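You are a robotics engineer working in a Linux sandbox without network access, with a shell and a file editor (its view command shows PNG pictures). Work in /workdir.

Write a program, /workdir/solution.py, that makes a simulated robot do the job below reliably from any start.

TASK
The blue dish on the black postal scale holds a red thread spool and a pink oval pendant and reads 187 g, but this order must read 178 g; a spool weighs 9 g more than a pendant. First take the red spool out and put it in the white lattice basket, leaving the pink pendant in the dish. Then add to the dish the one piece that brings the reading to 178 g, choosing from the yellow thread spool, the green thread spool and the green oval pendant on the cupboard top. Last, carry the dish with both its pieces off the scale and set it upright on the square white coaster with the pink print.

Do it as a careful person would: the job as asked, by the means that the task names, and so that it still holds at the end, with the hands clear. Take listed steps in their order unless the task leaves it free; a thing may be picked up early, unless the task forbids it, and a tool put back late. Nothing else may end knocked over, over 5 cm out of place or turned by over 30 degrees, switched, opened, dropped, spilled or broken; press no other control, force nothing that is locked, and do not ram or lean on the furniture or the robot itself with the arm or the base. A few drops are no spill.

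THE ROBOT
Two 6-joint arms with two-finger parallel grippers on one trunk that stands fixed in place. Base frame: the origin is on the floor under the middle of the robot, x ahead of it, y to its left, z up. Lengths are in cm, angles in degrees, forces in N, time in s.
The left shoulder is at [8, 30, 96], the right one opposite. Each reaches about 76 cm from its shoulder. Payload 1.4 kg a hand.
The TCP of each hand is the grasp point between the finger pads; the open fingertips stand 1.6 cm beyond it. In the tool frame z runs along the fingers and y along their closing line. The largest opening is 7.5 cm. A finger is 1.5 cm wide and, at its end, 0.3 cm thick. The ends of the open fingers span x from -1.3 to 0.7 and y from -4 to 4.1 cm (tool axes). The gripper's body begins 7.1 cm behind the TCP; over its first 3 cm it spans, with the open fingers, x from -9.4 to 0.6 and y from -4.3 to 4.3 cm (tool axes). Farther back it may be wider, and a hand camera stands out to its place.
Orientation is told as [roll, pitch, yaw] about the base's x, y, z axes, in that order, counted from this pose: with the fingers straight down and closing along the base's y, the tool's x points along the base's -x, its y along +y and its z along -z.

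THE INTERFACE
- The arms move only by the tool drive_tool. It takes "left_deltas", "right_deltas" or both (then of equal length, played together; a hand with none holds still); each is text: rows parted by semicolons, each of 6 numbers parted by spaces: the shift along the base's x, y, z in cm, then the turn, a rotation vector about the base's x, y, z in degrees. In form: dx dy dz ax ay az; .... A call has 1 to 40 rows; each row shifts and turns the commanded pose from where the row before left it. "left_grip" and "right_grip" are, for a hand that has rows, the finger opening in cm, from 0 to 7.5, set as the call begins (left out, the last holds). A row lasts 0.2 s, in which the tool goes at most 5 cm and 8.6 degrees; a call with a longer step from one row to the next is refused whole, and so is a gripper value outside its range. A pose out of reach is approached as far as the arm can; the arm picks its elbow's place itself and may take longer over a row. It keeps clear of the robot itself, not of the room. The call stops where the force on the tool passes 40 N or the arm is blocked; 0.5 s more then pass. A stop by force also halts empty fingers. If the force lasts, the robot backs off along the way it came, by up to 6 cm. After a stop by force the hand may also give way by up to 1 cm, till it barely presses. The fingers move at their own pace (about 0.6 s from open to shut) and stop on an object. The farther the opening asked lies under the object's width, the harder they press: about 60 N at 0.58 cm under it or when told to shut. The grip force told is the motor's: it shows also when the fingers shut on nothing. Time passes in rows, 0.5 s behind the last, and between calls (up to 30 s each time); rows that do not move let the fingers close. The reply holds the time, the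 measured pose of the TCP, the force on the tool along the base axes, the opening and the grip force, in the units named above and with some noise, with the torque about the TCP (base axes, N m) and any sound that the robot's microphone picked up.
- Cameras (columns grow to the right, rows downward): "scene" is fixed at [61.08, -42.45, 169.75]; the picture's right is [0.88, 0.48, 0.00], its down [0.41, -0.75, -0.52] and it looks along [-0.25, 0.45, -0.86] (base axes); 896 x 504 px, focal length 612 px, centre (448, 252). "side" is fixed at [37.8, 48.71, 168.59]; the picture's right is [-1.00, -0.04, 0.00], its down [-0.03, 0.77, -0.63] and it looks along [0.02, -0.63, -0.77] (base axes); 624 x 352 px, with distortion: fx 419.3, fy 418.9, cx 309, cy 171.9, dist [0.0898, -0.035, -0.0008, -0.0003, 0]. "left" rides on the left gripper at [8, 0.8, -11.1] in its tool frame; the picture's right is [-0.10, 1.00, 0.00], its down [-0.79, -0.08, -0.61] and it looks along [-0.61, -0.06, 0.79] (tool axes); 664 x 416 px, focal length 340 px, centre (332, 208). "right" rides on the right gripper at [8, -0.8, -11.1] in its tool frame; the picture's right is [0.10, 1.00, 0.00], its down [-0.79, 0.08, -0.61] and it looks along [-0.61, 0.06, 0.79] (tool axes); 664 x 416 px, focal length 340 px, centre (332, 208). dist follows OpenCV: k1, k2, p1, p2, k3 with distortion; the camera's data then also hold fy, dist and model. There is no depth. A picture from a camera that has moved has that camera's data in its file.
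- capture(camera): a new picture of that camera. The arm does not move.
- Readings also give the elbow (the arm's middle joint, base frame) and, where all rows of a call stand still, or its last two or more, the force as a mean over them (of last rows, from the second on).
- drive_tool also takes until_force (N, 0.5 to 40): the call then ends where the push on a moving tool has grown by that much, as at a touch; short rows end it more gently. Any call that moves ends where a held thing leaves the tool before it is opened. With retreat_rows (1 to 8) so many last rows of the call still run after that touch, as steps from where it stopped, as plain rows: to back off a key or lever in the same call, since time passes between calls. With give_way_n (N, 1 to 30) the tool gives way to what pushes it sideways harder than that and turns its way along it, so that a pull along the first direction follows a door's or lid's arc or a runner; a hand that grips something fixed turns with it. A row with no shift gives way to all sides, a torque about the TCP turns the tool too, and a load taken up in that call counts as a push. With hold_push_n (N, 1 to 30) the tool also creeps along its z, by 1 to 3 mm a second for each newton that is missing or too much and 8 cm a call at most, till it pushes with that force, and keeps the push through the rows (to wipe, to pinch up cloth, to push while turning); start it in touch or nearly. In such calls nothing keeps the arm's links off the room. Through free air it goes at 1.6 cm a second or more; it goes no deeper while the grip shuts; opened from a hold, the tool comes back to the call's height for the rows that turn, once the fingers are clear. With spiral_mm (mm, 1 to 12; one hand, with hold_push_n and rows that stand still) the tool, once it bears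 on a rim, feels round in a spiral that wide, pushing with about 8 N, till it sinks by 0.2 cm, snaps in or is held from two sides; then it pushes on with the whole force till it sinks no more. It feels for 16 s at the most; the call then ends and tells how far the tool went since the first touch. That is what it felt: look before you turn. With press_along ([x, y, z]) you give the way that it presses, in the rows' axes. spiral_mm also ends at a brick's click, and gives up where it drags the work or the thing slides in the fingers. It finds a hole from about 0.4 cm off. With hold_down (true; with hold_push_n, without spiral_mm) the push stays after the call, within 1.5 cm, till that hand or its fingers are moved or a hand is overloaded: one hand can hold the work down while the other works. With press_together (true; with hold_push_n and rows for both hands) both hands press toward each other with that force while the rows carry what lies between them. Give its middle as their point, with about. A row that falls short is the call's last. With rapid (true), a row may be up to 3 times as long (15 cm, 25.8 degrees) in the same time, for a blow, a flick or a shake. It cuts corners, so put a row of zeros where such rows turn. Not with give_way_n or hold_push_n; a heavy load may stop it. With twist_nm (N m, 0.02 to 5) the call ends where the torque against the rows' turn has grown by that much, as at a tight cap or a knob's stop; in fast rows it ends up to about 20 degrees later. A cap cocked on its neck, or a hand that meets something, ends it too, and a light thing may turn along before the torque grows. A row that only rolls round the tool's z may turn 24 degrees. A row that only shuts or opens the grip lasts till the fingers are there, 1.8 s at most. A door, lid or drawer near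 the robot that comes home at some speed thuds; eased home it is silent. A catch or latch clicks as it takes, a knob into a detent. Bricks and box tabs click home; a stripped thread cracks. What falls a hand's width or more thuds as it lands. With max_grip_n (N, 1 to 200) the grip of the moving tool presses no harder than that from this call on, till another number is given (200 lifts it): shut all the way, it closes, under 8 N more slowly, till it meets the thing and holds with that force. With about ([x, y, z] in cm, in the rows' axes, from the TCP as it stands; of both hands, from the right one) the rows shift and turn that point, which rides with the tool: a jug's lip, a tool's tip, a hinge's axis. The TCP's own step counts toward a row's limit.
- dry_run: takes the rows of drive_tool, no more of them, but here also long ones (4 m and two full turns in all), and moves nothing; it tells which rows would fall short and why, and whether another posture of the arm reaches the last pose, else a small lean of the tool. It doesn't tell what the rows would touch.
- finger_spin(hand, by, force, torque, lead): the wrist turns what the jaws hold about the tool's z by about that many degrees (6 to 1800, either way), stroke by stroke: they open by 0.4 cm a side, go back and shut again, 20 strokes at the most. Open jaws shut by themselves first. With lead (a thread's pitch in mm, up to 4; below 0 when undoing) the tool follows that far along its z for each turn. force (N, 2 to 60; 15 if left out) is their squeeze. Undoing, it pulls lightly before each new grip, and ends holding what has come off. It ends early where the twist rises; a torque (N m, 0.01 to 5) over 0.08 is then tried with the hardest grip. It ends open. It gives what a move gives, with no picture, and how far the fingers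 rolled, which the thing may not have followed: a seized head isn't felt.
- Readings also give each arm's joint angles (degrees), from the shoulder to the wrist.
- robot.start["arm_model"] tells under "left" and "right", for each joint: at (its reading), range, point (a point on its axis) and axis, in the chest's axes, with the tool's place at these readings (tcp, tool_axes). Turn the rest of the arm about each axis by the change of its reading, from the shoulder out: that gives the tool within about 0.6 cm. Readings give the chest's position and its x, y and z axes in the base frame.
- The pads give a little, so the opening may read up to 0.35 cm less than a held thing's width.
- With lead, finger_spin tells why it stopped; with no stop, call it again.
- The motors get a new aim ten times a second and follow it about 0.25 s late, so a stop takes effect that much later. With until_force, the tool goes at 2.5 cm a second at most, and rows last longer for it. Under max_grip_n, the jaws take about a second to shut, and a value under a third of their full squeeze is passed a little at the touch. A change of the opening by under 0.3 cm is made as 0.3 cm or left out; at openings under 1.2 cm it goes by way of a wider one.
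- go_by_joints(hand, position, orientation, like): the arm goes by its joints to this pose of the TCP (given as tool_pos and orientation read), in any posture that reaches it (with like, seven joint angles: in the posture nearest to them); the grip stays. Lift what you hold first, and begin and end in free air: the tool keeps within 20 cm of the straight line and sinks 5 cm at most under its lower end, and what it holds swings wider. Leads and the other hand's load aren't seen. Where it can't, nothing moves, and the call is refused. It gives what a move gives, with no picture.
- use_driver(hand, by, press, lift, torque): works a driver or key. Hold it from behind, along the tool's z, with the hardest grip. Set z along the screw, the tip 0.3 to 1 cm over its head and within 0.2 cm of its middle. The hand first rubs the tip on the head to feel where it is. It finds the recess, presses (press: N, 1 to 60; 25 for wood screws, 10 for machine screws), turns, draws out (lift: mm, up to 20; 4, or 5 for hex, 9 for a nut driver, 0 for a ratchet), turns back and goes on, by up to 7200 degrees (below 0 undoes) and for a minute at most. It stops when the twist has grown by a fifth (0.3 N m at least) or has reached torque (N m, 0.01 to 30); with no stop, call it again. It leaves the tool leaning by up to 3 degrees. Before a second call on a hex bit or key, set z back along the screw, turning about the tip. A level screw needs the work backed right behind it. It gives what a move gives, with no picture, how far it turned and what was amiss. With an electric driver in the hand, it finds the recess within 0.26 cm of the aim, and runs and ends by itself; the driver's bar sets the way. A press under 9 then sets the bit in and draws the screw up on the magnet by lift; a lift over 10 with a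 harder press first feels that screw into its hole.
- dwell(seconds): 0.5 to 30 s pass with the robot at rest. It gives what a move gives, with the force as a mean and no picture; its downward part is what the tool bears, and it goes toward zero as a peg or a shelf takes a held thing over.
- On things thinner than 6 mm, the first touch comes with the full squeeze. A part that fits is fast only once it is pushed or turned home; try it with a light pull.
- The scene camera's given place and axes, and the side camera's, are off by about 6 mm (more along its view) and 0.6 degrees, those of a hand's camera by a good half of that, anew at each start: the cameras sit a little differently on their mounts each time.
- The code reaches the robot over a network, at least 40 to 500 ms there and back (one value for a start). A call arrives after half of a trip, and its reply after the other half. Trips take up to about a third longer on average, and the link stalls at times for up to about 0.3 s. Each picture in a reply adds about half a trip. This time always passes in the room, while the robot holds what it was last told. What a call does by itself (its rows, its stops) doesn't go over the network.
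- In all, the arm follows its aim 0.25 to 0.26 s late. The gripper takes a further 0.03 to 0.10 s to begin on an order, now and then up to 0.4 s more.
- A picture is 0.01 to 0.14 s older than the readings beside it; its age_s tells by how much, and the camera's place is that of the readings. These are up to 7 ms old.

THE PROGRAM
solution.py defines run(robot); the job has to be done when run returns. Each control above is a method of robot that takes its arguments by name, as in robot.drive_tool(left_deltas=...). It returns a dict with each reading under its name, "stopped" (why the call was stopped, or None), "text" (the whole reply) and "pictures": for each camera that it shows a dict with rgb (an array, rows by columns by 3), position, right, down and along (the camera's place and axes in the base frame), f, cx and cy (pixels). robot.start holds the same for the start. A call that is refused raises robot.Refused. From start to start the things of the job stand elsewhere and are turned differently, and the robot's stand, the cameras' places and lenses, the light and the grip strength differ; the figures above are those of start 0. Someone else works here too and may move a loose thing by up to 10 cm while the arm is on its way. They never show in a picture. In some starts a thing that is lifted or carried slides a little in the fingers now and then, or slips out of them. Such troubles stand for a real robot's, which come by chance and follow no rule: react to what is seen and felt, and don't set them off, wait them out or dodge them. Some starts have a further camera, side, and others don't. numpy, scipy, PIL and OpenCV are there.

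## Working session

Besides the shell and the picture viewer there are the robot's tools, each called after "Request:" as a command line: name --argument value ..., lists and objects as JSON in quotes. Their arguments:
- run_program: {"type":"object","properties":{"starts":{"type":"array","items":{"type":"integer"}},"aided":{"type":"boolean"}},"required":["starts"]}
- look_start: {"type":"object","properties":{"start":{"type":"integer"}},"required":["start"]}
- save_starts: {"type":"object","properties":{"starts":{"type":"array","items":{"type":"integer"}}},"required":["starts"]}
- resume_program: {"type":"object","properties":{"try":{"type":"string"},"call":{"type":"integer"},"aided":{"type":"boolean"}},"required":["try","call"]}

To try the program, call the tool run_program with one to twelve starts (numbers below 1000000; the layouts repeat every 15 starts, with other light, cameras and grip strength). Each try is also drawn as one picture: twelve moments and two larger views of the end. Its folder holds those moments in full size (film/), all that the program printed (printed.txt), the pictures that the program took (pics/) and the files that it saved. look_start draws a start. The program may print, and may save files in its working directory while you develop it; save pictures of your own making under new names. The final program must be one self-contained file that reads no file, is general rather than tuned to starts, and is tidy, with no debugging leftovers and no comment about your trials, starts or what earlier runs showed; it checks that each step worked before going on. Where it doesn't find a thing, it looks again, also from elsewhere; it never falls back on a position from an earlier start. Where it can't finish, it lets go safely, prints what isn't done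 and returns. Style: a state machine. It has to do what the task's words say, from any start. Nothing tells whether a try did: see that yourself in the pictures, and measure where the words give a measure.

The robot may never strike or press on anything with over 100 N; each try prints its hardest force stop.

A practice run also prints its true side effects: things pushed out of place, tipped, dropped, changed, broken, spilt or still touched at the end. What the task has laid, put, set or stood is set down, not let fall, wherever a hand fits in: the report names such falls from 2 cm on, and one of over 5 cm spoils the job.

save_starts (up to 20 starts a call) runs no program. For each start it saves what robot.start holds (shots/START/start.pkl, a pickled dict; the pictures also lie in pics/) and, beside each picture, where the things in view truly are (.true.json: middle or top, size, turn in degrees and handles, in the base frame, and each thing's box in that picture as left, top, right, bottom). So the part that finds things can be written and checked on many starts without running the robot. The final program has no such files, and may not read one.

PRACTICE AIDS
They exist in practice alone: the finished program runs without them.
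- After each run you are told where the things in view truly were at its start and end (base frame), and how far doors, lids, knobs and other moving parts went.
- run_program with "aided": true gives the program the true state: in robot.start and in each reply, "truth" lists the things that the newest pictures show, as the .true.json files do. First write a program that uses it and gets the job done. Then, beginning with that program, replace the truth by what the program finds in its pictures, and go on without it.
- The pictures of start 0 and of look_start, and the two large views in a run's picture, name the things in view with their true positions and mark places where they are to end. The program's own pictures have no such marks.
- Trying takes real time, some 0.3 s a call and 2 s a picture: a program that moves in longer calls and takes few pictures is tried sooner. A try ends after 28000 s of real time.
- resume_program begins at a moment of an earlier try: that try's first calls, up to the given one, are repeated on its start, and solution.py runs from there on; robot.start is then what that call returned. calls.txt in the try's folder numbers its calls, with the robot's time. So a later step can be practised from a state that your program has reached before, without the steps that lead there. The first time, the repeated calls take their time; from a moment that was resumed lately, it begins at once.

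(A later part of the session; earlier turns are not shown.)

```bash
cd /workdir && ls && cat build.sh && wc -l dev/p1.py dev/p2.py dev/hook.py && cat dev/p1.py
```

```text
__pycache__
build.sh
dev
pics
runs
shots
solution.py
start0
summ.py
#!/bin/sh
# build.sh [dev]
cd /workdir; cat dev/p1.py dev/p2.py > dev/sol.py; cp dev/sol.py solution.py
[ "$1" = dev ] && cat dev/hook.py >> solution.py
python -m py_compile solution.py && echo built $1
  568 dev/p1.py
  858 dev/p2.py
   72 dev/hook.py
 1498 total
"""Swap the red spool in the dish for the green pendant, then move the dish to the coaster.

The fixed cameras give the rough places of things. Before each grasp and each release the
hand's camera fits the outline of the thing, which gives its pose relative to the fingers
however far the arm is from its readings. Lengths are in cm, angles in degrees.
"""
from dataclasses import dataclass, replace
from enum import Enum, auto
from typing import Callable

import cv2
import numpy as np
from scipy.ndimage import map_coordinates, uniform_filter1d
from scipy.spatial.transform import Rotation

TOP = 85.0                                  # height of the cupboard top
AREA = np.array([[20.0, -45.0], [75.0, 50.0]])      # the part of it that is searched
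UP = np.array([0.0, 0.0, 1.0])


# ---------------------------------------------------------------------------- geometry

def unit(v):
    return v / (np.linalg.norm(v, axis=-1, keepdims=True) + 1e-12)


def turn(vector):
    return Rotation.from_rotvec(vector, degrees=True).as_matrix()


def turn_vector(matrix):
    return Rotation.from_matrix(matrix).as_rotvec(degrees=True)


def yaw(angle):
    return turn(angle * UP)


def bearing(v):
    return np.degrees(np.arctan2(v[1], v[0]))


def level(angle):
    """The level unit vector with this bearing."""
    return yaw(angle)[:, 0]


def lean(axis):
    """The angle between an axis and the vertical."""
    return np.degrees(np.arccos(np.clip(axis[2], -1, 1)))


def righting(axis):
    """The smallest turn that makes an axis point up."""
    return turn(unit(np.cross(axis, UP)) * lean(axis))


def gap(a, b):
    """The level distance between two points."""
    return float(np.linalg.norm(a[:2] - b[:2]))


def ring(radius, z, count):
    angles = np.linspace(0, 2 * np.pi, count, endpoint=False)
    return np.c_[radius * np.cos(angles), radius * np.sin(angles), np.full(count, z)]


def grid(half_x, half_y, step):
    x, y = np.meshgrid(np.arange(-half_x, half_x + 1e-6, step),
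                       np.arange(-half_y, half_y + 1e-6, step))
    return np.c_[x.ravel(), y.ravel(), np.zeros(x.size)]


@dataclass(frozen=True)
class Pose:
    p: np.ndarray
    R: np.ndarray

    def __matmul__(self, other):
        return Pose(self.place(other.p), self.R @ other.R)

    def place(self, points):
        return np.asarray(points) @ self.R.T + self.p

    def local(self, points):
        return (points - self.p) @ self.R

    def inverse(self):
        return Pose(-self.p @ self.R, self.R.T)

    def shifted(self, shift):
        return Pose(self.p + shift, self.R)

    def turned(self, matrix):
        return Pose(self.p, matrix @ self.R)

    def at_height(self, z):
        return self.shifted((z - self.p[2]) * UP)

    def toward(self, other, share):
        rest = turn_vector(other.R @ self.R.T)
        return self.shifted(share * (other.p - self.p)).turned(turn(share * rest))

    @property
    def axis(self):
        return self.R[:, 2]


def upright(point, angle=0.0):
    return Pose(np.array(point, float), yaw(angle))


def pinned(local, point, R):
    """The pose with this orientation that brings a place in its own frame to the point."""
    return Pose(point - R @ local, R)


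# ---------------------------------------------------------------------------- the things

@dataclass(frozen=True)
class Contour:
    """Points of an outline, its direction there, and the way that the channel falls.

    With a width it is a bright band instead of an edge.
    """
    points: np.ndarray
    along: np.ndarray
    out: np.ndarray
    channel: str
    width: float = 0.0

    def where(self, keep):
        return replace(self, points=self.points[keep], along=self.along[keep], out=self.out[keep])

    def facing(self, eye):
        return ((eye - self.points) * self.out).sum(1) > 0


def circle(radius, z, channel, count, width=0.0):
    out = ring(1.0, 0.0, count)
    return Contour(ring(radius, z, count), np.cross(UP, out), out, channel, width)


def line(a, b, out, channel, count, width=0.0):
    along = unit(np.subtract(b, a))
    return Contour(np.linspace(a, b, count), np.tile(along, (count, 1)),
                   np.tile(out, (count, 1)), channel, width)


def rectangle(half, z, corner, channel, width=0.0):
    sides = []
    for k, out in enumerate(ring(1.0, 0.0, 4)):
        middle = out * half[k % 2] + z * UP
        reach = half[1 - k % 2] - corner
        span = np.cross(UP, out) * reach
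        sides.append(line(middle - span, middle + span, out, channel, int(5 * reach), width))
    return sides


def silhouette(radius, low, high, channel, count, eye):
    """The outline of a flat upright cylinder seen from above."""
    top, foot = circle(radius, high, channel, count), circle(radius, low, channel, count)
    return [top.where(~top.facing(eye)), foot.where(foot.facing(eye))]


@dataclass(frozen=True, eq=False)
class Kind:
    """A thing's model. Its origin is in the middle of its foot and its z points up."""
    name: str
    height: float
    radius: float
    top: Callable               # (x, y, margin) -> height of its upper side, grown by the margin
    outline: Callable = None    # eye -> contours
    hue: tuple = None           # where a patch of colour tells its place
    turns: range = range(1)     # the bearings in which it looks different
    sure: float = 0.6           # share of its outline that has to show
    floor: float = None         # height at which it bears other things
    profile: tuple = None       # (radius, height) of its outside, unless it is a cylinder

    @property
    def middle(self):
        return self.height / 2 * UP

    @property
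    def hull(self):
        profile = self.profile or ((self.radius, 0), (self.radius, self.height))
        return np.vstack([ring(radius, z, 24) for radius, z in profile] + [np.zeros((1, 3))])


def round_top(radius, height):
    return lambda x, y, margin: np.where(np.hypot(x, y) < radius + margin, height, -np.inf)


def box_top(half, height):
    return lambda x, y, margin: np.where(
        np.maximum(abs(x) - half[0], abs(y) - half[1]) < margin, height, -np.inf)


DISH_RIM, DISH_HEIGHT, DISH_WALL, DISH_SLOPE = 6.15, 5.1, 0.35, 15.0
DISH_OUTSIDE = ((3.7, 0.0), (5.3, 1.7), (DISH_RIM, DISH_HEIGHT))       # radius, height
DISH_INSIDE = ((3.5, 0.35), (4.95, 1.85), (DISH_RIM - DISH_WALL, DISH_HEIGHT))
BASKET_HALF, BASKET_HEIGHT, BASKET_WALL, BASKET_FLOOR = np.array([6.25, 4.25]), 6.0, 0.4, 0.3
SCALE_HALF = np.array([11.0, 8.5])
SPOOL_RADIUS, SPOOL_HEIGHT, FLANGE, THREAD_RADIUS, THREAD_END = 1.4, 4.3, 0.3, 1.22, 0.68
PENDANT_RADIUS, PENDANT_EDGE, DOME_RADIUS = 1.7, 0.7, 1.5
LOOP_PLACE, LOOP_RADIUS = np.array([2.25, 0.0, 0.35]), 0.55


def dish_top(x, y, margin):
    radius = np.hypot(x, y)
    inside = np.interp(radius + margin, *zip(*DISH_INSIDE))
    return np.where(radius < DISH_RIM + margin, inside, -np.inf)


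def dish_outline(eye):
    """The rim's outer edge, but its inner edge where the outside of the wall shows below it."""
    rim = circle(DISH_RIM, DISH_HEIGHT, "blue", 90)
    lip = circle(DISH_RIM - DISH_WALL, DISH_HEIGHT, "dark", 90)
    near = replace(rim, out=rim.out - 0.7 * UP).facing(eye)
    return [rim.where(~near), lip.where(near)]


def basket_top(x, y, margin):
    beyond = np.maximum(abs(x) - BASKET_HALF[0], abs(y) - BASKET_HALF[1])
    return np.select([beyond < -BASKET_WALL - margin, beyond < margin],
                     [BASKET_FLOOR, BASKET_HEIGHT], -np.inf)


def spool_outline(eye):
    contours, off = [], np.hypot(eye[0], eye[1])
    thread = [THREAD_END + 0.1, SPOOL_HEIGHT - THREAD_END - 0.1]
    for end, (z, out) in enumerate(((0.0, -UP), (SPOOL_HEIGHT, UP))):
        beyond = (eye - z * UP) @ out
        if beyond > 0:
            face = circle(SPOOL_RADIUS, z, "white", 28)
            contours += [face.where(~face.facing(eye)), circle(0.33, z + 0.03 * out[2], "dark", 10)]
            thread[end] -= out[2] * min(0.65 * beyond / off, 2.0)
        radius, depth = (SPOOL_RADIUS, FLANGE) if beyond > 0 else (THREAD_RADIUS, THREAD_END)
        edge = circle(radius, z - depth * out[2], "red", 32)
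        edge = edge.where(edge.out @ unit(eye * [1, 1, 0]) > 0.4)
        contours.append(replace(edge, out=np.tile(out, (len(edge.out), 1))))
    if off > 2 * SPOOL_RADIUS:
        for side in (-1, 1):
            out = level(bearing(eye) + side * np.degrees(np.arccos(THREAD_RADIUS / off)))
            contours.append(line(*(THREAD_RADIUS * out + z * UP for z in thread), out, "red", 12))
    return contours


def pendant_outline(channel):
    return lambda eye: ([circle(DOME_RADIUS, PENDANT_EDGE, channel, 40)]
                        + silhouette(PENDANT_RADIUS, 0.0, PENDANT_EDGE, "gold", 32, eye))


def pendant_top(x, y, margin):
    return np.maximum(round_top(PENDANT_RADIUS, 0.9)(x, y, margin),
                      round_top(LOOP_RADIUS, 0.5)(x - LOOP_PLACE[0], y, margin))


def tape(name, height, channel):
    return Kind(name, height, 2.4, round_top(2.4, height),
                lambda eye: [circle(1.95, height, channel, 36, width=0.9)], sure=0.4)


def spare_spool(name, hue):
    return Kind(name, SPOOL_HEIGHT, SPOOL_RADIUS, round_top(SPOOL_RADIUS + 1, SPOOL_HEIGHT), hue=hue)


DISH = Kind("dish", DISH_HEIGHT, DISH_RIM, dish_top, dish_outline,
            floor=DISH_INSIDE[0][1], profile=DISH_OUTSIDE)
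SCALE = Kind("scale", 1.8, 8.5, box_top(SCALE_HALF, 1.8),
             lambda eye: rectangle(SCALE_HALF, 1.5, 2.0, "dark"),
             turns=range(0, 180, 4), sure=0.45, floor=1.8)
BASKET = Kind("basket", BASKET_HEIGHT, 4.25, basket_top,
              lambda eye: rectangle(BASKET_HALF - BASKET_WALL / 2, BASKET_HEIGHT - 0.1, 0.4,
                                    "lilac", BASKET_WALL),
              turns=range(0, 180, 4), sure=0.68, floor=BASKET_FLOOR)
COASTER = Kind("coaster", 0.4, 4.75, round_top(5.3, 0.4),
               lambda eye: [circle(4.03, 0.4, "ink", 72, width=0.12)], floor=0.4)
SPOOL = Kind("red spool", SPOOL_HEIGHT, SPOOL_RADIUS, round_top(SPOOL_RADIUS, SPOOL_HEIGHT),
             spool_outline, hue=(346, 372), sure=0.55)
GREEN_PENDANT = Kind("green pendant", PENDANT_EDGE, PENDANT_RADIUS, pendant_top,
                     pendant_outline("green"), hue=(148, 182))
PINK_PENDANT = Kind("pink pendant", PENDANT_EDGE, PENDANT_RADIUS, pendant_top,
                    pendant_outline("red"), hue=(320, 345))
TAPES = (tape("purple tape", 3.0, "purple"), tape("pink tape", 1.5, "lilac"))
SPARE_SPOOLS = (spare_spool("yellow spool", (40, 56)), spare_spool("green spool", (105, 146)))


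# ---------------------------------------------------------------------------- the hand's shape

FINGER_BACK = 0.7
FINGER = np.array([                 # sections: z, x of the flaring edge, thickness
    [1.6, -0.5, 0.3], [0.35, -1.55, 0.4], [-1.15, -2.6, 0.65], [-2.8, -3.9, 1.3], [-4.4, -7.0, 1.95],
    [-5.2, -9.0, 2.2], [-7.1, -9.4, 2.2]])
FINGER_SEEN_OUTER = np.array([      # a finger's outline as its camera sees it, y from the pad
    [0.7, 0.26, 1.0], [0.7, 0.44, 0.1], [0.7, 0.65, -1.15], [0.7, 1.3, -2.8], [0.7, 1.96, -4.4]])
FINGER_SEEN_INNER = np.array([[0.3, 0, 1.46], [-0.45, 0, 1.46], [-1.5, 0, 0.36], [-2.5, 0, -1.12],
                              [-3.4, 0, -2.57]])
FINGER_SEEN_TIP = np.array([[0.7, 0.04, 1.29], [0.7, 0.17, 1.29]])
CAMERA_PLACE, CAMERA_RADIUS = np.array([8.0, 0.0, -11.1]), 2.0
WIDE = 7.5


def on_finger(points, opening, side):
    return (points + [0, opening / 2, 0]) * [1, side, 1]


def finger_points(z_values):
    flare, thick = (np.interp(z_values, FINGER[::-1, 0], FINGER[::-1, k]) for k in (1, 2))
    return np.vstack([np.c_[FINGER_BACK + share * (flare - FINGER_BACK), y * thick, z_values]
                      for share in (0, 0.5, 1) for y in (0, 1)])


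def hand_points(opening):
    """Points on the surface of the fingers and the camera, in the tool frame."""
    finger = finger_points(np.r_[np.arange(1.6, -3, -0.4), np.arange(-3, -7.2, -1.0)])
    camera = CAMERA_PLACE + CAMERA_RADIUS * np.vstack([np.eye(3), -np.eye(3)])
    palm = np.linspace([FINGER_BACK, -4.3, -7.1], [FINGER_BACK, 4.3, -7.1], 7)
    return np.vstack([on_finger(finger, opening, side) for side in (-1, 1)] + [camera, palm])


def finger_outline(opening):
    contours = []
    for side in (-1, 1):
        for chain, out in ((FINGER_SEEN_OUTER, [0, side, 0]), (FINGER_SEEN_INNER, [0, -side, 0]),
                           (FINGER_SEEN_TIP, [1, 0, 1])):
            corners = on_finger(chain, opening, side)
            contours += [line(a, b, out, "dark", 5) for a, b in zip(corners, corners[1:])]
    return contours


# ---------------------------------------------------------------------------- seeing

class View:
    """One picture, free of distortion and colour cast, and the camera that took it."""

    def __init__(self, picture, camera=None):
        self.camera = camera or camera_of(picture)
        self.f = np.array([picture["f"], picture.get("fy", picture["f"])])
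        self.centre = np.array([picture["cx"], picture["cy"]]) - 0.5
        rgb = picture["rgb"]
        if "dist" in picture:
            lens = np.vstack([np.c_[np.diag(self.f), self.centre], UP])
            rgb = cv2.undistort(rgb, lens, np.array(picture["dist"], float))
        self.size = np.array(rgb.shape[1::-1])
        self.hidden = np.zeros(rgb.shape[:2], np.uint8)
        image = cv2.GaussianBlur(rgb.astype(np.float32), (0, 0), 0.7)
        image /= self._white(image)
        self.hsv = cv2.cvtColor(image, cv2.COLOR_RGB2HSV)
        r, g, b = cv2.split(image)
        grey = (r + g + b) / 3
        vivid = np.clip(5 * self.hsv[..., 1] - 1, 0, 1)
        paper = cv2.erode(((vivid < 0.5) & (grey > 0.45)).astype(np.uint8), np.ones((3, 3)))
        self.channels = {
            "blue": 3 * (b - r), "red": 2 * (r - g), "green": 2 * (g - r), "gold": 1.5 * (g - b),
            "purple": 3 * (np.minimum(r, b) - g) * vivid, "ink": 5 * (r - g) * paper,
            "lilac": (grey + 2 * (b - g)) * (1 - vivid), "white": image.min(axis=2), "dark": -grey}

    def _white(self, image):
        """The colour of the bare cupboard top."""
        uv = self.project(grid(18, 38, 1.0) + [52, 0, TOP])
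        colours = image[tuple(uv[self.shows(uv)].astype(int).T[::-1])]
        if len(colours) < 100:
            colours = image.reshape(-1, 3)[::50]
        grey = colours.mean(1)
        plain = (np.ptp(colours, axis=1) < 0.35 * grey) & (grey > 0.6 * np.percentile(grey, 92))
        return np.median(colours[plain] if plain.sum() > 20 else colours, axis=0) + 1e-3

    def project(self, points):
        q = self.camera.local(points)
        return self.centre + self.f * q[..., :2] / np.maximum(q[..., 2:], 0.1)

    def slope(self, points, normals):
        """How far each point's image goes along its normal for a cm along x, y and z."""
        q = self.camera.local(points)
        across = normals * self.f / q[:, 2:]
        return np.c_[across, -(across * q[:, :2]).sum(1) / q[:, 2]] @ self.camera.R.T

    def pixels_per_cm(self, point):
        return self.f[0] / max(self.camera.local(point)[2], 3.0)

    def on_level(self, uv, z):
        ray = self.camera.R @ np.r_[(uv - self.centre) / self.f, 1]
        return self.camera.p + ray * (z - self.camera.p[2]) / min(ray[2], -1e-3)

    def shows(self, uv):
        inside = ((uv > 3) & (uv < self.size - 4)).all(axis=-1)
        inside[inside] = self.hidden[tuple(uv[inside].astype(int).T[::-1])] == 0
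        return inside

    def sample(self, channel, uv):
        return map_coordinates(self.channels[channel], [uv[..., 1], uv[..., 0]], order=1,
                               mode="nearest")

    def shape(self, points):
        """The mask of the convex body with these corners."""
        mask = np.zeros_like(self.hidden)
        corners = np.clip(self.project(points), -5000, 5000).round().astype(np.int32)
        return cv2.fillConvexPoly(mask, cv2.convexHull(corners), 1)

    def without(self, mask):
        """The same view with more of it hidden."""
        view = object.__new__(View)
        view.__dict__.update(self.__dict__, hidden=self.hidden | mask)
        return view

    def without_hand(self, tool, opening):
        bodies = [on_finger(finger_points(np.array(z)), opening, side)
                  for side in (-1, 1) for z in ([0.9, -1.0], [-1.0, -3.4], [-3.4, -7.1])]
        bodies.append([[x, y, z] for x in (-9.4, 0.7) for y in (-6, 6) for z in (-5.9, -12)])
        mask = np.max([self.shape(tool.place(body)) for body in bodies], axis=0)
        return self.without(cv2.dilate(mask, np.ones((5, 5))))

    def without_dish(self, dish, look_into):
        mask = self.shape(dish.place(DISH.hull))
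        if look_into:
            mask &= 1 - self.shape(dish.place(ring(*DISH_INSIDE[-1], 32)))
        return self.without(mask)


def camera_of(picture):
    axes = np.array([picture["right"], picture["down"], picture["along"]]).T
    return Pose(np.array(picture["position"], float), Rotation.from_matrix(axes).as_matrix())


@dataclass(frozen=True)
class Sighting:
    pose: Pose
    share: float        # of the outline in view, the part that the picture confirms
    shown: float        # the part of the outline that is in view

    @property
    def merit(self):
        return self.share * min(1.0, 0.5 + self.shown)


def match(view, contours, pose, reach):
    """Find the picture's edges within reach (pixels) of the contours of a thing at this pose."""
    offsets = np.linspace(-reach, reach, 2 * int(min(4 * reach, 30)) + 1)
    found, shown, total = [np.zeros((0, 7))], 0, 0
    for contour in contours:
        total += len(contour.points)
        contour = contour.where(view.shows(view.project(pose.place(contour.points))))
        if not len(contour.points):
            continue
        shown += len(contour.points)
        uv, ahead, outside = (view.project(pose.place(contour.points + 0.01 * step))
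                              for step in (0, contour.along, contour.out))
        normals = unit((ahead - uv)[:, ::-1] * [1, -1])
        outward = ((outside - uv) * normals).sum(1) / 0.01
        normals *= np.sign(outward)[:, None]

        def fall(at):
            inner, outer = (view.sample(contour.channel, uv[:, None] + normals[:, None]
                                        * (offsets + at + side)[..., None]) for side in (-1, 1))
            return inner - outer

        if contour.width:
            half = np.maximum(abs(outward) * contour.width / 2, 1.0)[:, None]
            a, b = fall(half), -fall(-half)
            response = uniform_filter1d(np.minimum(a, b) + (a + b) / 4, 3, axis=0)
        else:
            response = fall(0.0)
        best = (response * (1 - 0.3 * (offsets / reach) ** 2)).argmax(1)
        good = (response.max(1) > 0.06) & (best > 0) & (best < len(offsets) - 1)
        found.append(np.c_[contour.points, uv + normals * offsets[best, None], normals][good])
    return np.split(np.vstack(found), [3, 5], axis=1), shown, total


def fit(view, outline, seed, doubt, reach, pivot=np.zeros(3)):
    """Fit a thing's pose to the picture.

    doubt: how far the seed's pivot may be off in x, y, z and about them; reach: how far to search.
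    """
    pose, prior = seed, 1 / np.square(doubt)
    first = reach * view.pixels_per_cm(seed.p)
    for pixels in np.maximum([first, first / 1.6, first / 2.5, first / 4, 3, 2.5], 2.5):
        contours = outline(pose.local(view.camera.p))
        (points, uv, normals), shown, total = match(view, contours, pose, pixels)
        if len(points) < 8:
            return None
        noise = pixels / 5
        for _ in range(3):
            placed, centre = pose.place(points), pose.place(pivot)
            error = ((view.project(placed) - uv) * normals).sum(1)
            slope = view.slope(placed, normals)
            jacobian = np.c_[slope, np.radians(np.cross(placed - centre, slope))]
            weight = 0.4 / (noise ** 2 + error ** 2)
            strayed = np.r_[centre - seed.place(pivot), turn_vector(pose.R @ seed.R.T)]
            step = -np.linalg.solve(jacobian.T * weight @ jacobian + np.diag(prior),
                                    jacobian.T @ (weight * error) + prior * strayed)
            pose = pinned(pivot, centre + step[:3], turn(step[3:]) @ pose.R)
    if (strayed ** 2 * prior).max() > 16:
        return None
    return Sighting(pose, (abs(error) < 1.2).sum() / shown, shown / total)


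def best_fit(view, kind, seeds, doubt, reach, least_shown=0.3, pivot=np.zeros(3)):
    """The best fit from any of the seeds, or None if the picture doesn't bear it out."""
    fits = [fit(view, kind.outline, seed, doubt, reach, pivot) for seed in seeds]
    fits = [f for f in fits if f and f.share >= kind.sure and f.shown >= least_shown]
    return max(fits, key=lambda f: f.merit, default=None)


def outline_places(view, kind, foot, area, count=4):
    """Upright poses at which the picture, seen from above, is most like a thing's flat outline."""
    cell = 0.2
    contours = kind.outline(100 * UP)
    points, out = (np.vstack([getattr(c, part) for c in contours]) for part in ("points", "out"))
    width, radius = contours[0].width, int(np.hypot(*points[:, :2].T).max() / cell) + 6
    xs, ys = (np.arange(low - radius * cell, high + radius * cell, cell) for low, high in area.T)
    plane = np.stack(np.broadcast_arrays(xs[:, None], ys, foot + points[0, 2]), axis=-1)
    uv = view.project(plane)
    flat, shows = view.sample(contours[0].channel, uv), view.shows(uv)
    if width:
        size = 2 * int(width / cell / 2) + 5
        flat = np.clip(cv2.morphologyEx(flat, cv2.MORPH_TOPHAT, np.ones((size, size))), 0, 0.2)
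        strokes = ((0.0, 1.0), (-width - 0.5, -0.5), (width + 0.5, -0.5))
    else:
        flat = np.clip(flat, -0.6, 0.4)
        strokes = ((-0.3, 1.0), (0.4, -1.0))
    if shows.sum() < 100:
        return []
    flat = cv2.GaussianBlur(np.where(shows, flat, np.median(flat[shows])), (0, 0), 1.0)
    scores = []
    for angle in kind.turns:
        pattern = np.zeros((2 * radius + 1, 2 * radius + 1), np.float32)
        for offset, weight in strokes:
            cells = ((points + offset * out) @ yaw(angle).T / cell).round().astype(int) + radius
            np.add.at(pattern, tuple(np.clip(cells[:, :2], 0, 2 * radius).T), weight)
        scores.append(cv2.matchTemplate(flat.astype(np.float32), pattern, cv2.TM_CCORR))
    score, angles = np.max(scores, axis=0), np.argmax(scores, axis=0)
    places = []
    for _ in range(count):
        i, j = np.unravel_index(score.argmax(), score.shape)
        places.append(upright([xs[i + radius], ys[j + radius], foot], kind.turns[angles[i, j]]))
        score[max(i - 4, 0):i + 5, max(j - 4, 0):j + 5] = -np.inf
    return places


def colour_places(view, kind, ground):
    """Upright poses under the patches that have a thing's colour and size, the largest first."""
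    hue, saturation, value = cv2.split(view.hsv)
    low, high = kind.hue
    mask = ((hue - low) % 360 < high - low) & (saturation > 0.3) & (saturation * value > 0.07)
    mask = cv2.morphologyEx((mask & (view.hidden == 0)).astype(np.uint8), cv2.MORPH_OPEN,
                            np.ones((2, 2)))
    _, _, stats, centres = cv2.connectedComponentsWithStats(mask)
    places = []
    for pixels, centre in zip(stats[1:, cv2.CC_STAT_AREA], centres[1:]):
        rise = max(kind.height / 2, 0.7)
        point = view.on_level(centre, TOP + 1 + rise)
        foot = ground(kind, point)
        point = view.on_level(centre, foot + rise)
        size = pixels / view.pixels_per_cm(point) ** 2
        if pixels >= 10 and 0.6 < size < 20 and ((AREA[0] < point[:2]) & (point[:2] < AREA[1])).all():
            places.append((size, upright([*point[:2], foot])))
    return [pose for _, pose in sorted(places, key=lambda place: -place[0])]


def with_loop(view, pose):
    """A pendant's pose, turned so that its x points at the loop."""
    angles = np.arange(0, 360, 5)
    loop = ring(0.4, 0.0, 10) + LOOP_PLACE
    uv = view.project(pose.place(np.array([loop @ yaw(angle).T for angle in angles])))
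    body = view.without(view.shape(pose.place(GREEN_PENDANT.hull * [1.03, 1.03, 1])))
    gold = np.where(body.shows(uv), view.sample("gold", uv), 0.08).mean(axis=1)
    return pose @ upright([0, 0, 0], angles[uniform_filter1d(gold, 3, mode="wrap").argmax()])
```

```bash
cd /workdir && sed -n 1,420p dev/p2.py
```

```text
# ---------------------------------------------------------------------------- the arms

class Setback(Exception):
    """A step didn't work."""


def aimed(heading, tilt=0.0, roll=0.0):
    """A hand whose fingers point down, swung ahead by the tilt and to the left by the roll."""
    return yaw(heading) @ turn([roll, 0, 0]) @ turn([0, -tilt, 0]) @ np.diag([-1.0, 1.0, -1.0])


def above(tool, rise):
    """The tool raised in the plane of its pads."""
    way = UP - tool.R[:, 1] * tool.R[2, 1]
    return tool.shifted(rise * way / way[2])


def angle_between(a, b):
    return float(np.linalg.norm(turn_vector(a.R @ b.R.T)))


class Chain:
    """An arm's joints."""

    def __init__(self, model, chest):
        moving = np.linalg.norm(model["axis"], axis=1) > 0.5
        self.home, self.limits = np.array(model["at"])[moving], np.array(model["range"])[moving]
        self.points = chest.place(np.array(model["point"])[moving])
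        self.axes = unit(np.array(model["axis"])[moving]) @ chest.R.T
        self.tool = chest @ Pose(np.array(model["tcp"]), np.array(model["tool_axes"]).T)

    def forward(self, angles):
        """The tool's pose at these joint angles, and how it goes with each of them."""
        link, points, axes = upright([0, 0, 0]), [], []
        for point, axis, R in zip(self.points, self.axes,
                                  turn(self.axes * (angles - self.home)[:, None])):
            points.append(link.place(point))
            axes.append(link.R @ axis)
            link = link @ Pose(point - R @ point, R)
        tool = link @ self.tool
        return tool, np.c_[np.radians(np.cross(axes, tool.p - points)), axes].T

    def reaches(self, goal, spare):
        """Whether the tool gets to the goal with so many degrees to spare in each joint."""
        angles, weights = self.home, np.repeat([1.0, 0.3], 3)
        for _ in range(20):
            tool, slopes = self.forward(angles)
            error = weights * np.r_[goal.p - tool.p, turn_vector(goal.R @ tool.R.T)]
            if np.linalg.norm(error) < 0.05:
                return bool((abs(angles - self.limits.mean(1)) < np.ptp(self.limits, axis=1) / 2
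                             - spare).all())
            slopes = weights[:, None] * slopes
            step = np.linalg.solve(slopes.T @ slopes + 1e-4 * np.eye(6), slopes.T @ error)
            angles = angles + step * min(1.0, 25 / abs(step).max())
        return False


TRAVEL = TOP + 13.0             # the TCP's height when an empty hand goes from place to place
TOUCH = 20.0                    # N, well beyond the joints' friction


class Arm:
    """One arm. Its poses are the readings, corrected by what its camera has shown."""

    def __init__(self, robot, side):
        start = robot.start
        self.robot, self.side = robot, side
        chest = Pose(np.array(start["chest position"]), np.array(start["chest axes"]).T)
        self.chain = Chain(start["arm_model"][side], chest)
        self.base = self.chain.points[0] * [1, 1, 0]
        self._take(start)
        self.twist, self.rise, self.trued = np.eye(3), 0.0, False
        self.told_mount = self.reading.inverse() @ camera_of(start["pictures"][side])
        self.mount, self.mount_share = self.told_mount, 0.6
        self._find_fingers(start["pictures"][side])

    def _take(self, reply):
        angles = Rotation.from_euler("xyz", reply[f"{self.side}_orientation"], degrees=True)
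        self.reading = Pose(np.array(reply[f"{self.side}_tool_pos"]), angles.as_matrix() @ aimed(0))
        self.opening = reply[f"{self.side}_grip_width"]

    def _find_fingers(self, picture):
        """Learn how the camera sits on the hand from where it sees the fingers."""
        view = View(picture)
        seen = fit(view, lambda eye: finger_outline(self.opening),
                   view.camera @ self.told_mount.inverse(), [0.35] * 6, 0.9)
        if seen and seen.share > self.mount_share:
            self.mount, self.mount_share = seen.pose.inverse() @ view.camera, seen.share

    def azimuth(self, point):
        return bearing(point - self.base)

    def _error(self, point):
        facing = yaw(self.azimuth(point))
        return facing @ self.twist @ facing.T

    @property
    def tool(self):
        return self.reading.turned(self._error(self.reading.p)).shifted(self.rise * UP)

    def _as_read(self, pose):
        return pose.turned(self._error(pose.p).T).shifted(-self.rise * UP)

    def true_up(self, seen, foot):
        """Learn the readings' error from a thing known to stand upright at this height."""
        in_tool, facing = self.tool.inverse() @ seen, yaw(self.azimuth(self.reading.p))
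        self.twist = facing.T @ righting(seen.axis) @ facing @ self.twist
        self.rise += foot - (self.tool @ in_tool).p[2]
        self.trued = True
        return self.tool @ in_tool

    def reaches(self, pose, spare=1.0):
        """Whether the arm gets to this pose with so many cm to spare."""
        farther = pose.shifted(spare * level(self.azimuth(pose.p)))
        return self.chain.reaches(self._as_read(farther), 3.0)

    def aloft(self, pose, z=TRAVEL):
        """The pose above this one, swung outward as far as the arm needs to get there."""
        across = level(self.azimuth(pose.p) - 90)
        for tilt in range(0, 31, 3):
            raised = pose.at_height(max(z, pose.p[2])).turned(turn(tilt * across))
            if self.reaches(raised):
                return raised
        return pose.at_height(max(z, pose.p[2])).shifted(-3 * level(self.azimuth(pose.p)))

    def look(self):
        picture = self.robot.capture(camera=self.side)["pictures"][self.side]
        self.reading = camera_of(picture) @ self.told_mount.inverse()
        if self.opening > WIDE - 0.2 and self.mount_share < 0.9:
            self._find_fingers(picture)
        return View(picture, self.tool @ self.mount).without_hand(self.tool, self.opening)

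    def _drive(self, rows, opening=None, **options):
        options[f"{self.side}_deltas"] = "; ".join(" ".join(f"{v:.4f}" for v in row) for row in rows)
        if opening is not None:
            options[f"{self.side}_grip"] = opening
        reply = self.robot.drive_tool(**options)
        self._take(reply)
        return reply["stopped"]

    def _rows(self, goal, pace):
        """Rows from here to the goal that start and end slowly."""
        aim = self._as_read(goal)
        way = np.r_[aim.p - self.reading.p, turn_vector(aim.R @ self.reading.R.T)]
        length = max(np.linalg.norm(way[:3]), np.linalg.norm(way[3:]) / 2)
        count = int(np.clip(np.ceil(np.pi / 2 * length / pace), 1, 40))
        shares = np.sin(np.pi * (np.arange(count) + 0.5) / count)
        return np.outer(shares / shares.sum(), way)

    def go(self, goal, pace=3.5, opening=None):
        stopped = self._drive(self._rows(goal, pace), opening)
        if stopped:
            raise Setback(f"the {self.side} arm was stopped: {stopped}")

    def settle(self, goal, pace=2.5):
        """Go to the goal, and make up for what the joints' friction leaves undone."""
        for _ in range(4):
            self.go(goal, pace)
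            if np.linalg.norm(self.tool.p - goal.p) < 0.6:
                return
        if np.linalg.norm(self.tool.p - goal.p) > 1.5:
            raise Setback(f"the {self.side} arm fell short")

    def lower(self, start, goal, finest=0.4):
        """Come down this line in steps, each of which makes up for the drift of the last.

        It ends early where the hand or its load comes to rest on something.
        """
        stalls, wound = 0, np.zeros(6)
        while stalls < 2 and self.tool.p[2] > goal.p[2] + finest / 2:
            z = self.tool.p[2]
            step = np.clip((z - goal.p[2]) / 2, finest, 3.0)
            here, there = (start.toward(goal, share) for share in np.interp(
                [z, z - step], [goal.p[2], start.p[2] + 1e-6], [1.0, 0.0]))
            rows = self._rows(there.shifted(0.3 * (self.tool.p - here.p)).at_height(z - step), 1.0)
            stopped = self._drive(rows, until_force=TOUCH)
            if stopped and "force" not in stopped:
                raise Setback(f"the {self.side} arm was stopped: {stopped}")
            stalls = stalls + 1 if self.tool.p[2] > z - step / 4 else 0
            wound = wound + rows.sum(axis=0) if stalls and not stopped else np.zeros(6)
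        if wound.any():
            self._drive([-wound / 3] * 2)

    def grip(self, opening):
        self._drive(np.zeros((1, 6)), opening)

    def climb(self):
        if self.tool.p[2] < TRAVEL - 1.5:
            self.go(self.aloft(self.tool), pace=2.5)

    def travel(self, goal, opening=None):
        self.climb()
        self.go(goal, opening=opening)

    def _folded(self, azimuth, tilt=8.0):
        return Pose(self.base + 21 * level(azimuth) + TRAVEL * UP, aimed(azimuth, tilt))

    def leave_start(self):
        """Draw the hand back from the cupboard before it rises, as things may hang above it."""
        if self.side == "right":
            self.go(self._folded(0, 0).at_height(self.tool.p[2] + 1.5))
        else:
            self.climb()
        self.park()

    def park(self):
        parked = self._folded(10 if self.side == "right" else 20)
        if gap(self.tool.p, parked.p) > 2 or self.tool.p[2] < TRAVEL - 1.5:
            self.travel(parked, opening=WIDE)

    def viewpoint(self, target):
        """A pose from which the camera looks down on the target about as steeply as it can."""
        ray = turn([0, -21, 0]) @ UP
        options = []
        for spin in (0,) if self.side == "right" else (0, 45, 90):
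            for outward in range(0, 50, 4):
                azimuth = self.azimuth(target)
                R = turn(outward * level(azimuth - 90)) @ aimed(azimuth + spin, spin / 6)
                eye, down = R @ self.mount.p, R @ ray
                spot = eye + down * (target[2] - TRAVEL - eye[2]) / down[2]
                options.append((lean(-down) + spin / 7, Pose(target - spot, R)))
        return self.cheapest(options)

    def cheapest(self, options, rise=0.0, onward=lambda pose: [pose], spares=(1.3, 0.3)):
        """Of (cost, pose) options, the cheapest that the arm reaches, also from so far above.

        It has to reach one of the poses that it may go on to from there, too.
        """
        poses = [pose for _, pose in sorted(options, key=lambda option: option[0])]
        for spare in spares:
            for pose in poses:
                if (self.reaches(pose.shifted(rise * UP), spare) and self.reaches(pose, spare)
                        and any(self.reaches(later, spare) for later in onward(pose))):
                    return pose
        raise Setback(f"the {self.side} arm doesn't reach there")


# ---------------------------------------------------------------------------- the cupboard top

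BEARERS = (SCALE, COASTER, BASKET, DISH)            # each may stand on those before it
PENDANTS = (GREEN_PENDANT, PINK_PENDANT)


class World:
    """Where the things were last seen."""

    def __init__(self):
        self.poses = {}

    def top(self, kind, points, margin=0.0):
        pose = self.poses[kind]
        local = (points - pose.p) @ yaw(bearing(pose.R[:, 0]))
        return pose.p[2] + kind.top(local[..., 0], local[..., 1], margin)

    def covers(self, kind, point, margin=0.0):
        return kind in self.poses and np.isfinite(self.top(kind, point, margin))

    def holds(self, bearer, kind, margin=0.0):
        return kind in self.poses and self.covers(bearer, self.poses[kind].place(kind.middle), margin)

    def ground(self, kind, point, margin=0.0):
        """The height at which a thing would rest at this place."""
        below = BEARERS[:BEARERS.index(kind)] if kind in BEARERS else BEARERS
        return max([TOP] + [self.poses[bearer].p[2] + bearer.floor for bearer in below
                            if self.covers(bearer, point, margin)])

    def contents(self, bearer):
        return [kind for kind in self.poses
                if bearer in (DISH, BASKET) and kind not in BEARERS and self.holds(bearer, kind)]

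    def put(self, kind, pose):
        """Note a thing's new pose. What it holds goes along."""
        for piece in self.contents(kind):
            old = self.poses[kind]
            swing = (bearing(pose.R[:, 0]) - bearing(old.R[:, 0]) + 90) % 180 - 90
            change = upright(pose.p, swing if kind is BASKET else 0) @ upright(old.p).inverse()
            self.poses[piece] = change @ self.poses[piece]
        self.poses[kind] = pose

    def lowest(self, places, shape, kinds, margin):
        """How low a shape's origin can come down at each of these places."""
        points = places[:, None] + shape
        tops = np.full(points.shape[:2], TOP)
        for kind in kinds:
            tops = np.maximum(tops, self.top(kind, points, margin))
        return (tops - shape[:, 2]).max(axis=1)

    def besides(self, kind):
        return [other for other in self.poses if other is not kind and other not in self.contents(kind)]


def around(point, reach):
    return point[:2] + np.array([[-reach], [reach]])


def lying(pose):
    return 45 < lean(pose.axis) < 135


def lying_spools(place):
    """The poses of a spool that lies on its side at this place."""
    poses = [Pose(place.p + SPOOL_RADIUS * UP, yaw(angle) @ turn([0, 90, 0]))
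             for angle in range(0, 180, 30)]
    return [pose.shifted(-pose.R @ SPOOL.middle) for pose in poses]


def underside(kind, pose):
    return pose.place(kind.hull)[:, 2].min()


def along_ray(view, kind, pose, foot):
    """The pose slid along the camera's ray till the thing rests at this height."""
    ray = pose.place(kind.height * UP) - view.camera.p
    return pose.shifted(ray * (foot - underside(kind, pose)) / ray[2])


class Eyes:
    """Finds things in pictures and notes them in the world."""

    def __init__(self, robot, world):
        self.robot, self.world = robot, world
        self.cameras = [name for name in ("scene", "side") if name in robot.start["pictures"]]
        self.hints = {}

    def fixed_views(self):
        for name in self.cameras:
            yield View(self.robot.capture(camera=name)["pictures"][name])

    def from_afar(self, view, kind):
        """The pose of a large thing in a fixed camera's picture, or None."""
        foot = TOP + (SCALE.height if kind is DISH else 0)
        seen = best_fit(view, kind, outline_places(view, kind, foot, AREA),
                        [3, 3, 2, 0.6, 0.6, 10], 0.7, least_shown=0.6)
        if seen:
            pose = seen.pose.turned(righting(seen.pose.axis))
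            return along_ray(view, kind, pose, self.world.ground(kind, pose.p))
        return None

    def survey(self):
        """Note the large things, and where the small ones seem to be."""
        found, self.hints = set(), {}
        for view in self.fixed_views():
            for kind in BEARERS:
                pose = None if kind in found else self.from_afar(view, kind)
                if pose:
                    self.world.put(kind, pose)
                    found.add(kind)
            for kind in (SPOOL, *PENDANTS):
                self.hints.setdefault(kind, []).extend(colour_places(view, kind, self.world.ground)[:3])

    def _large_fit(self, view, kind, trued, least_shown):
        """Fit a large thing where it was last seen or, failing that, anywhere in the picture."""
        known = self.world.poses.get(kind)
        tilt, rise = (1.5, 0.5) if trued else (4.0, 1.2)
        searches = [(known.p[2], around(known.p, 4))] if known else []
        searches += [(foot, around(view.on_level(view.centre - [0, 80], foot), 22))
                     for foot in ((TOP + SCALE.height, TOP) if kind is DISH else (TOP,))]
        for k, (foot, area) in enumerate(searches[:1] if kind is SCALE else searches):
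            near = bool(known) and k == 0
            seen = best_fit(view, kind, [known] * near + outline_places(view, kind, foot, area),
                            [2, 2, rise, tilt, tilt, 10], 0.8, least_shown if near else 0.55)
            if seen:
                return seen
        return None

    def _small_fit(self, view, kind, least_shown):
        """Fit a small thing that rests flat or, failing that, in any way."""
        world, known = self.world, self.world.poses.get(kind)
        if kind.hue:
            places = colour_places(view, kind, world.ground)[:3]
        else:
            basket = world.poses[BASKET].p
            places = outline_places(view, kind, basket[2] + BASKET_FLOOR, around(basket, 4.5))
        places += [known] if known else []
        tries = [(places, 0.15, 1.0)]
        if kind is SPOOL:
            tries.append(([pose for place in places for pose in lying_spools(place)], 0.3, 4.0))
        if kind.hue:
            tries.append((places, 1.0, 12.0))
        for seeds, rise, tilt in tries:
            seen = best_fit(view, kind, seeds, [2, 2, rise, tilt, tilt, 20], 0.7)
            if seen:
                return seen if seen.shown >= least_shown else None
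        return None

    def sight(self, arm, view, kind, least_shown=0.45):
        """Find a thing in a hand's view and note it. A large one also trues the arm."""
        world = self.world
        view.camera = arm.tool @ arm.mount
        if kind is not DISH and DISH in world.poses:
            view = view.without_dish(world.poses[DISH], look_into=kind not in BEARERS)
        if kind in BEARERS:
            seen = self._large_fit(view, kind, arm.trued, least_shown)
        else:
            seen = self._small_fit(view, kind, least_shown)
        if not seen:
            return False
        pose = seen.pose
        if kind in BEARERS:
            feet = [world.ground(kind, pose.p, margin) for margin in (-1.5, 1.5)]
            foot = min(feet, key=lambda z: abs(z - pose.p[2]))
            if kind is not SCALE and seen.shown > 0.55:
                pose = arm.true_up(pose, foot)
            else:
                pose = along_ray(view, kind, pose.turned(righting(pose.axis)), foot)
        elif lean(pose.axis) < 5:
            pose = pose.turned(righting(pose.axis))
        world.put(kind, with_loop(view, pose) if kind in PENDANTS else pose)
        return True

    def in_goal(self, view, errand):
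        """Whether a patch of the thing's colour shows inside its goal."""
        return any(self.world.covers(errand.goal, place.p)
                   for place in colour_places(view, errand.thing, self.world.ground))

    def spare_spools(self, arm, view):
        """Note the other spools where they stand near the hand."""
        view.camera = arm.tool @ arm.mount
```

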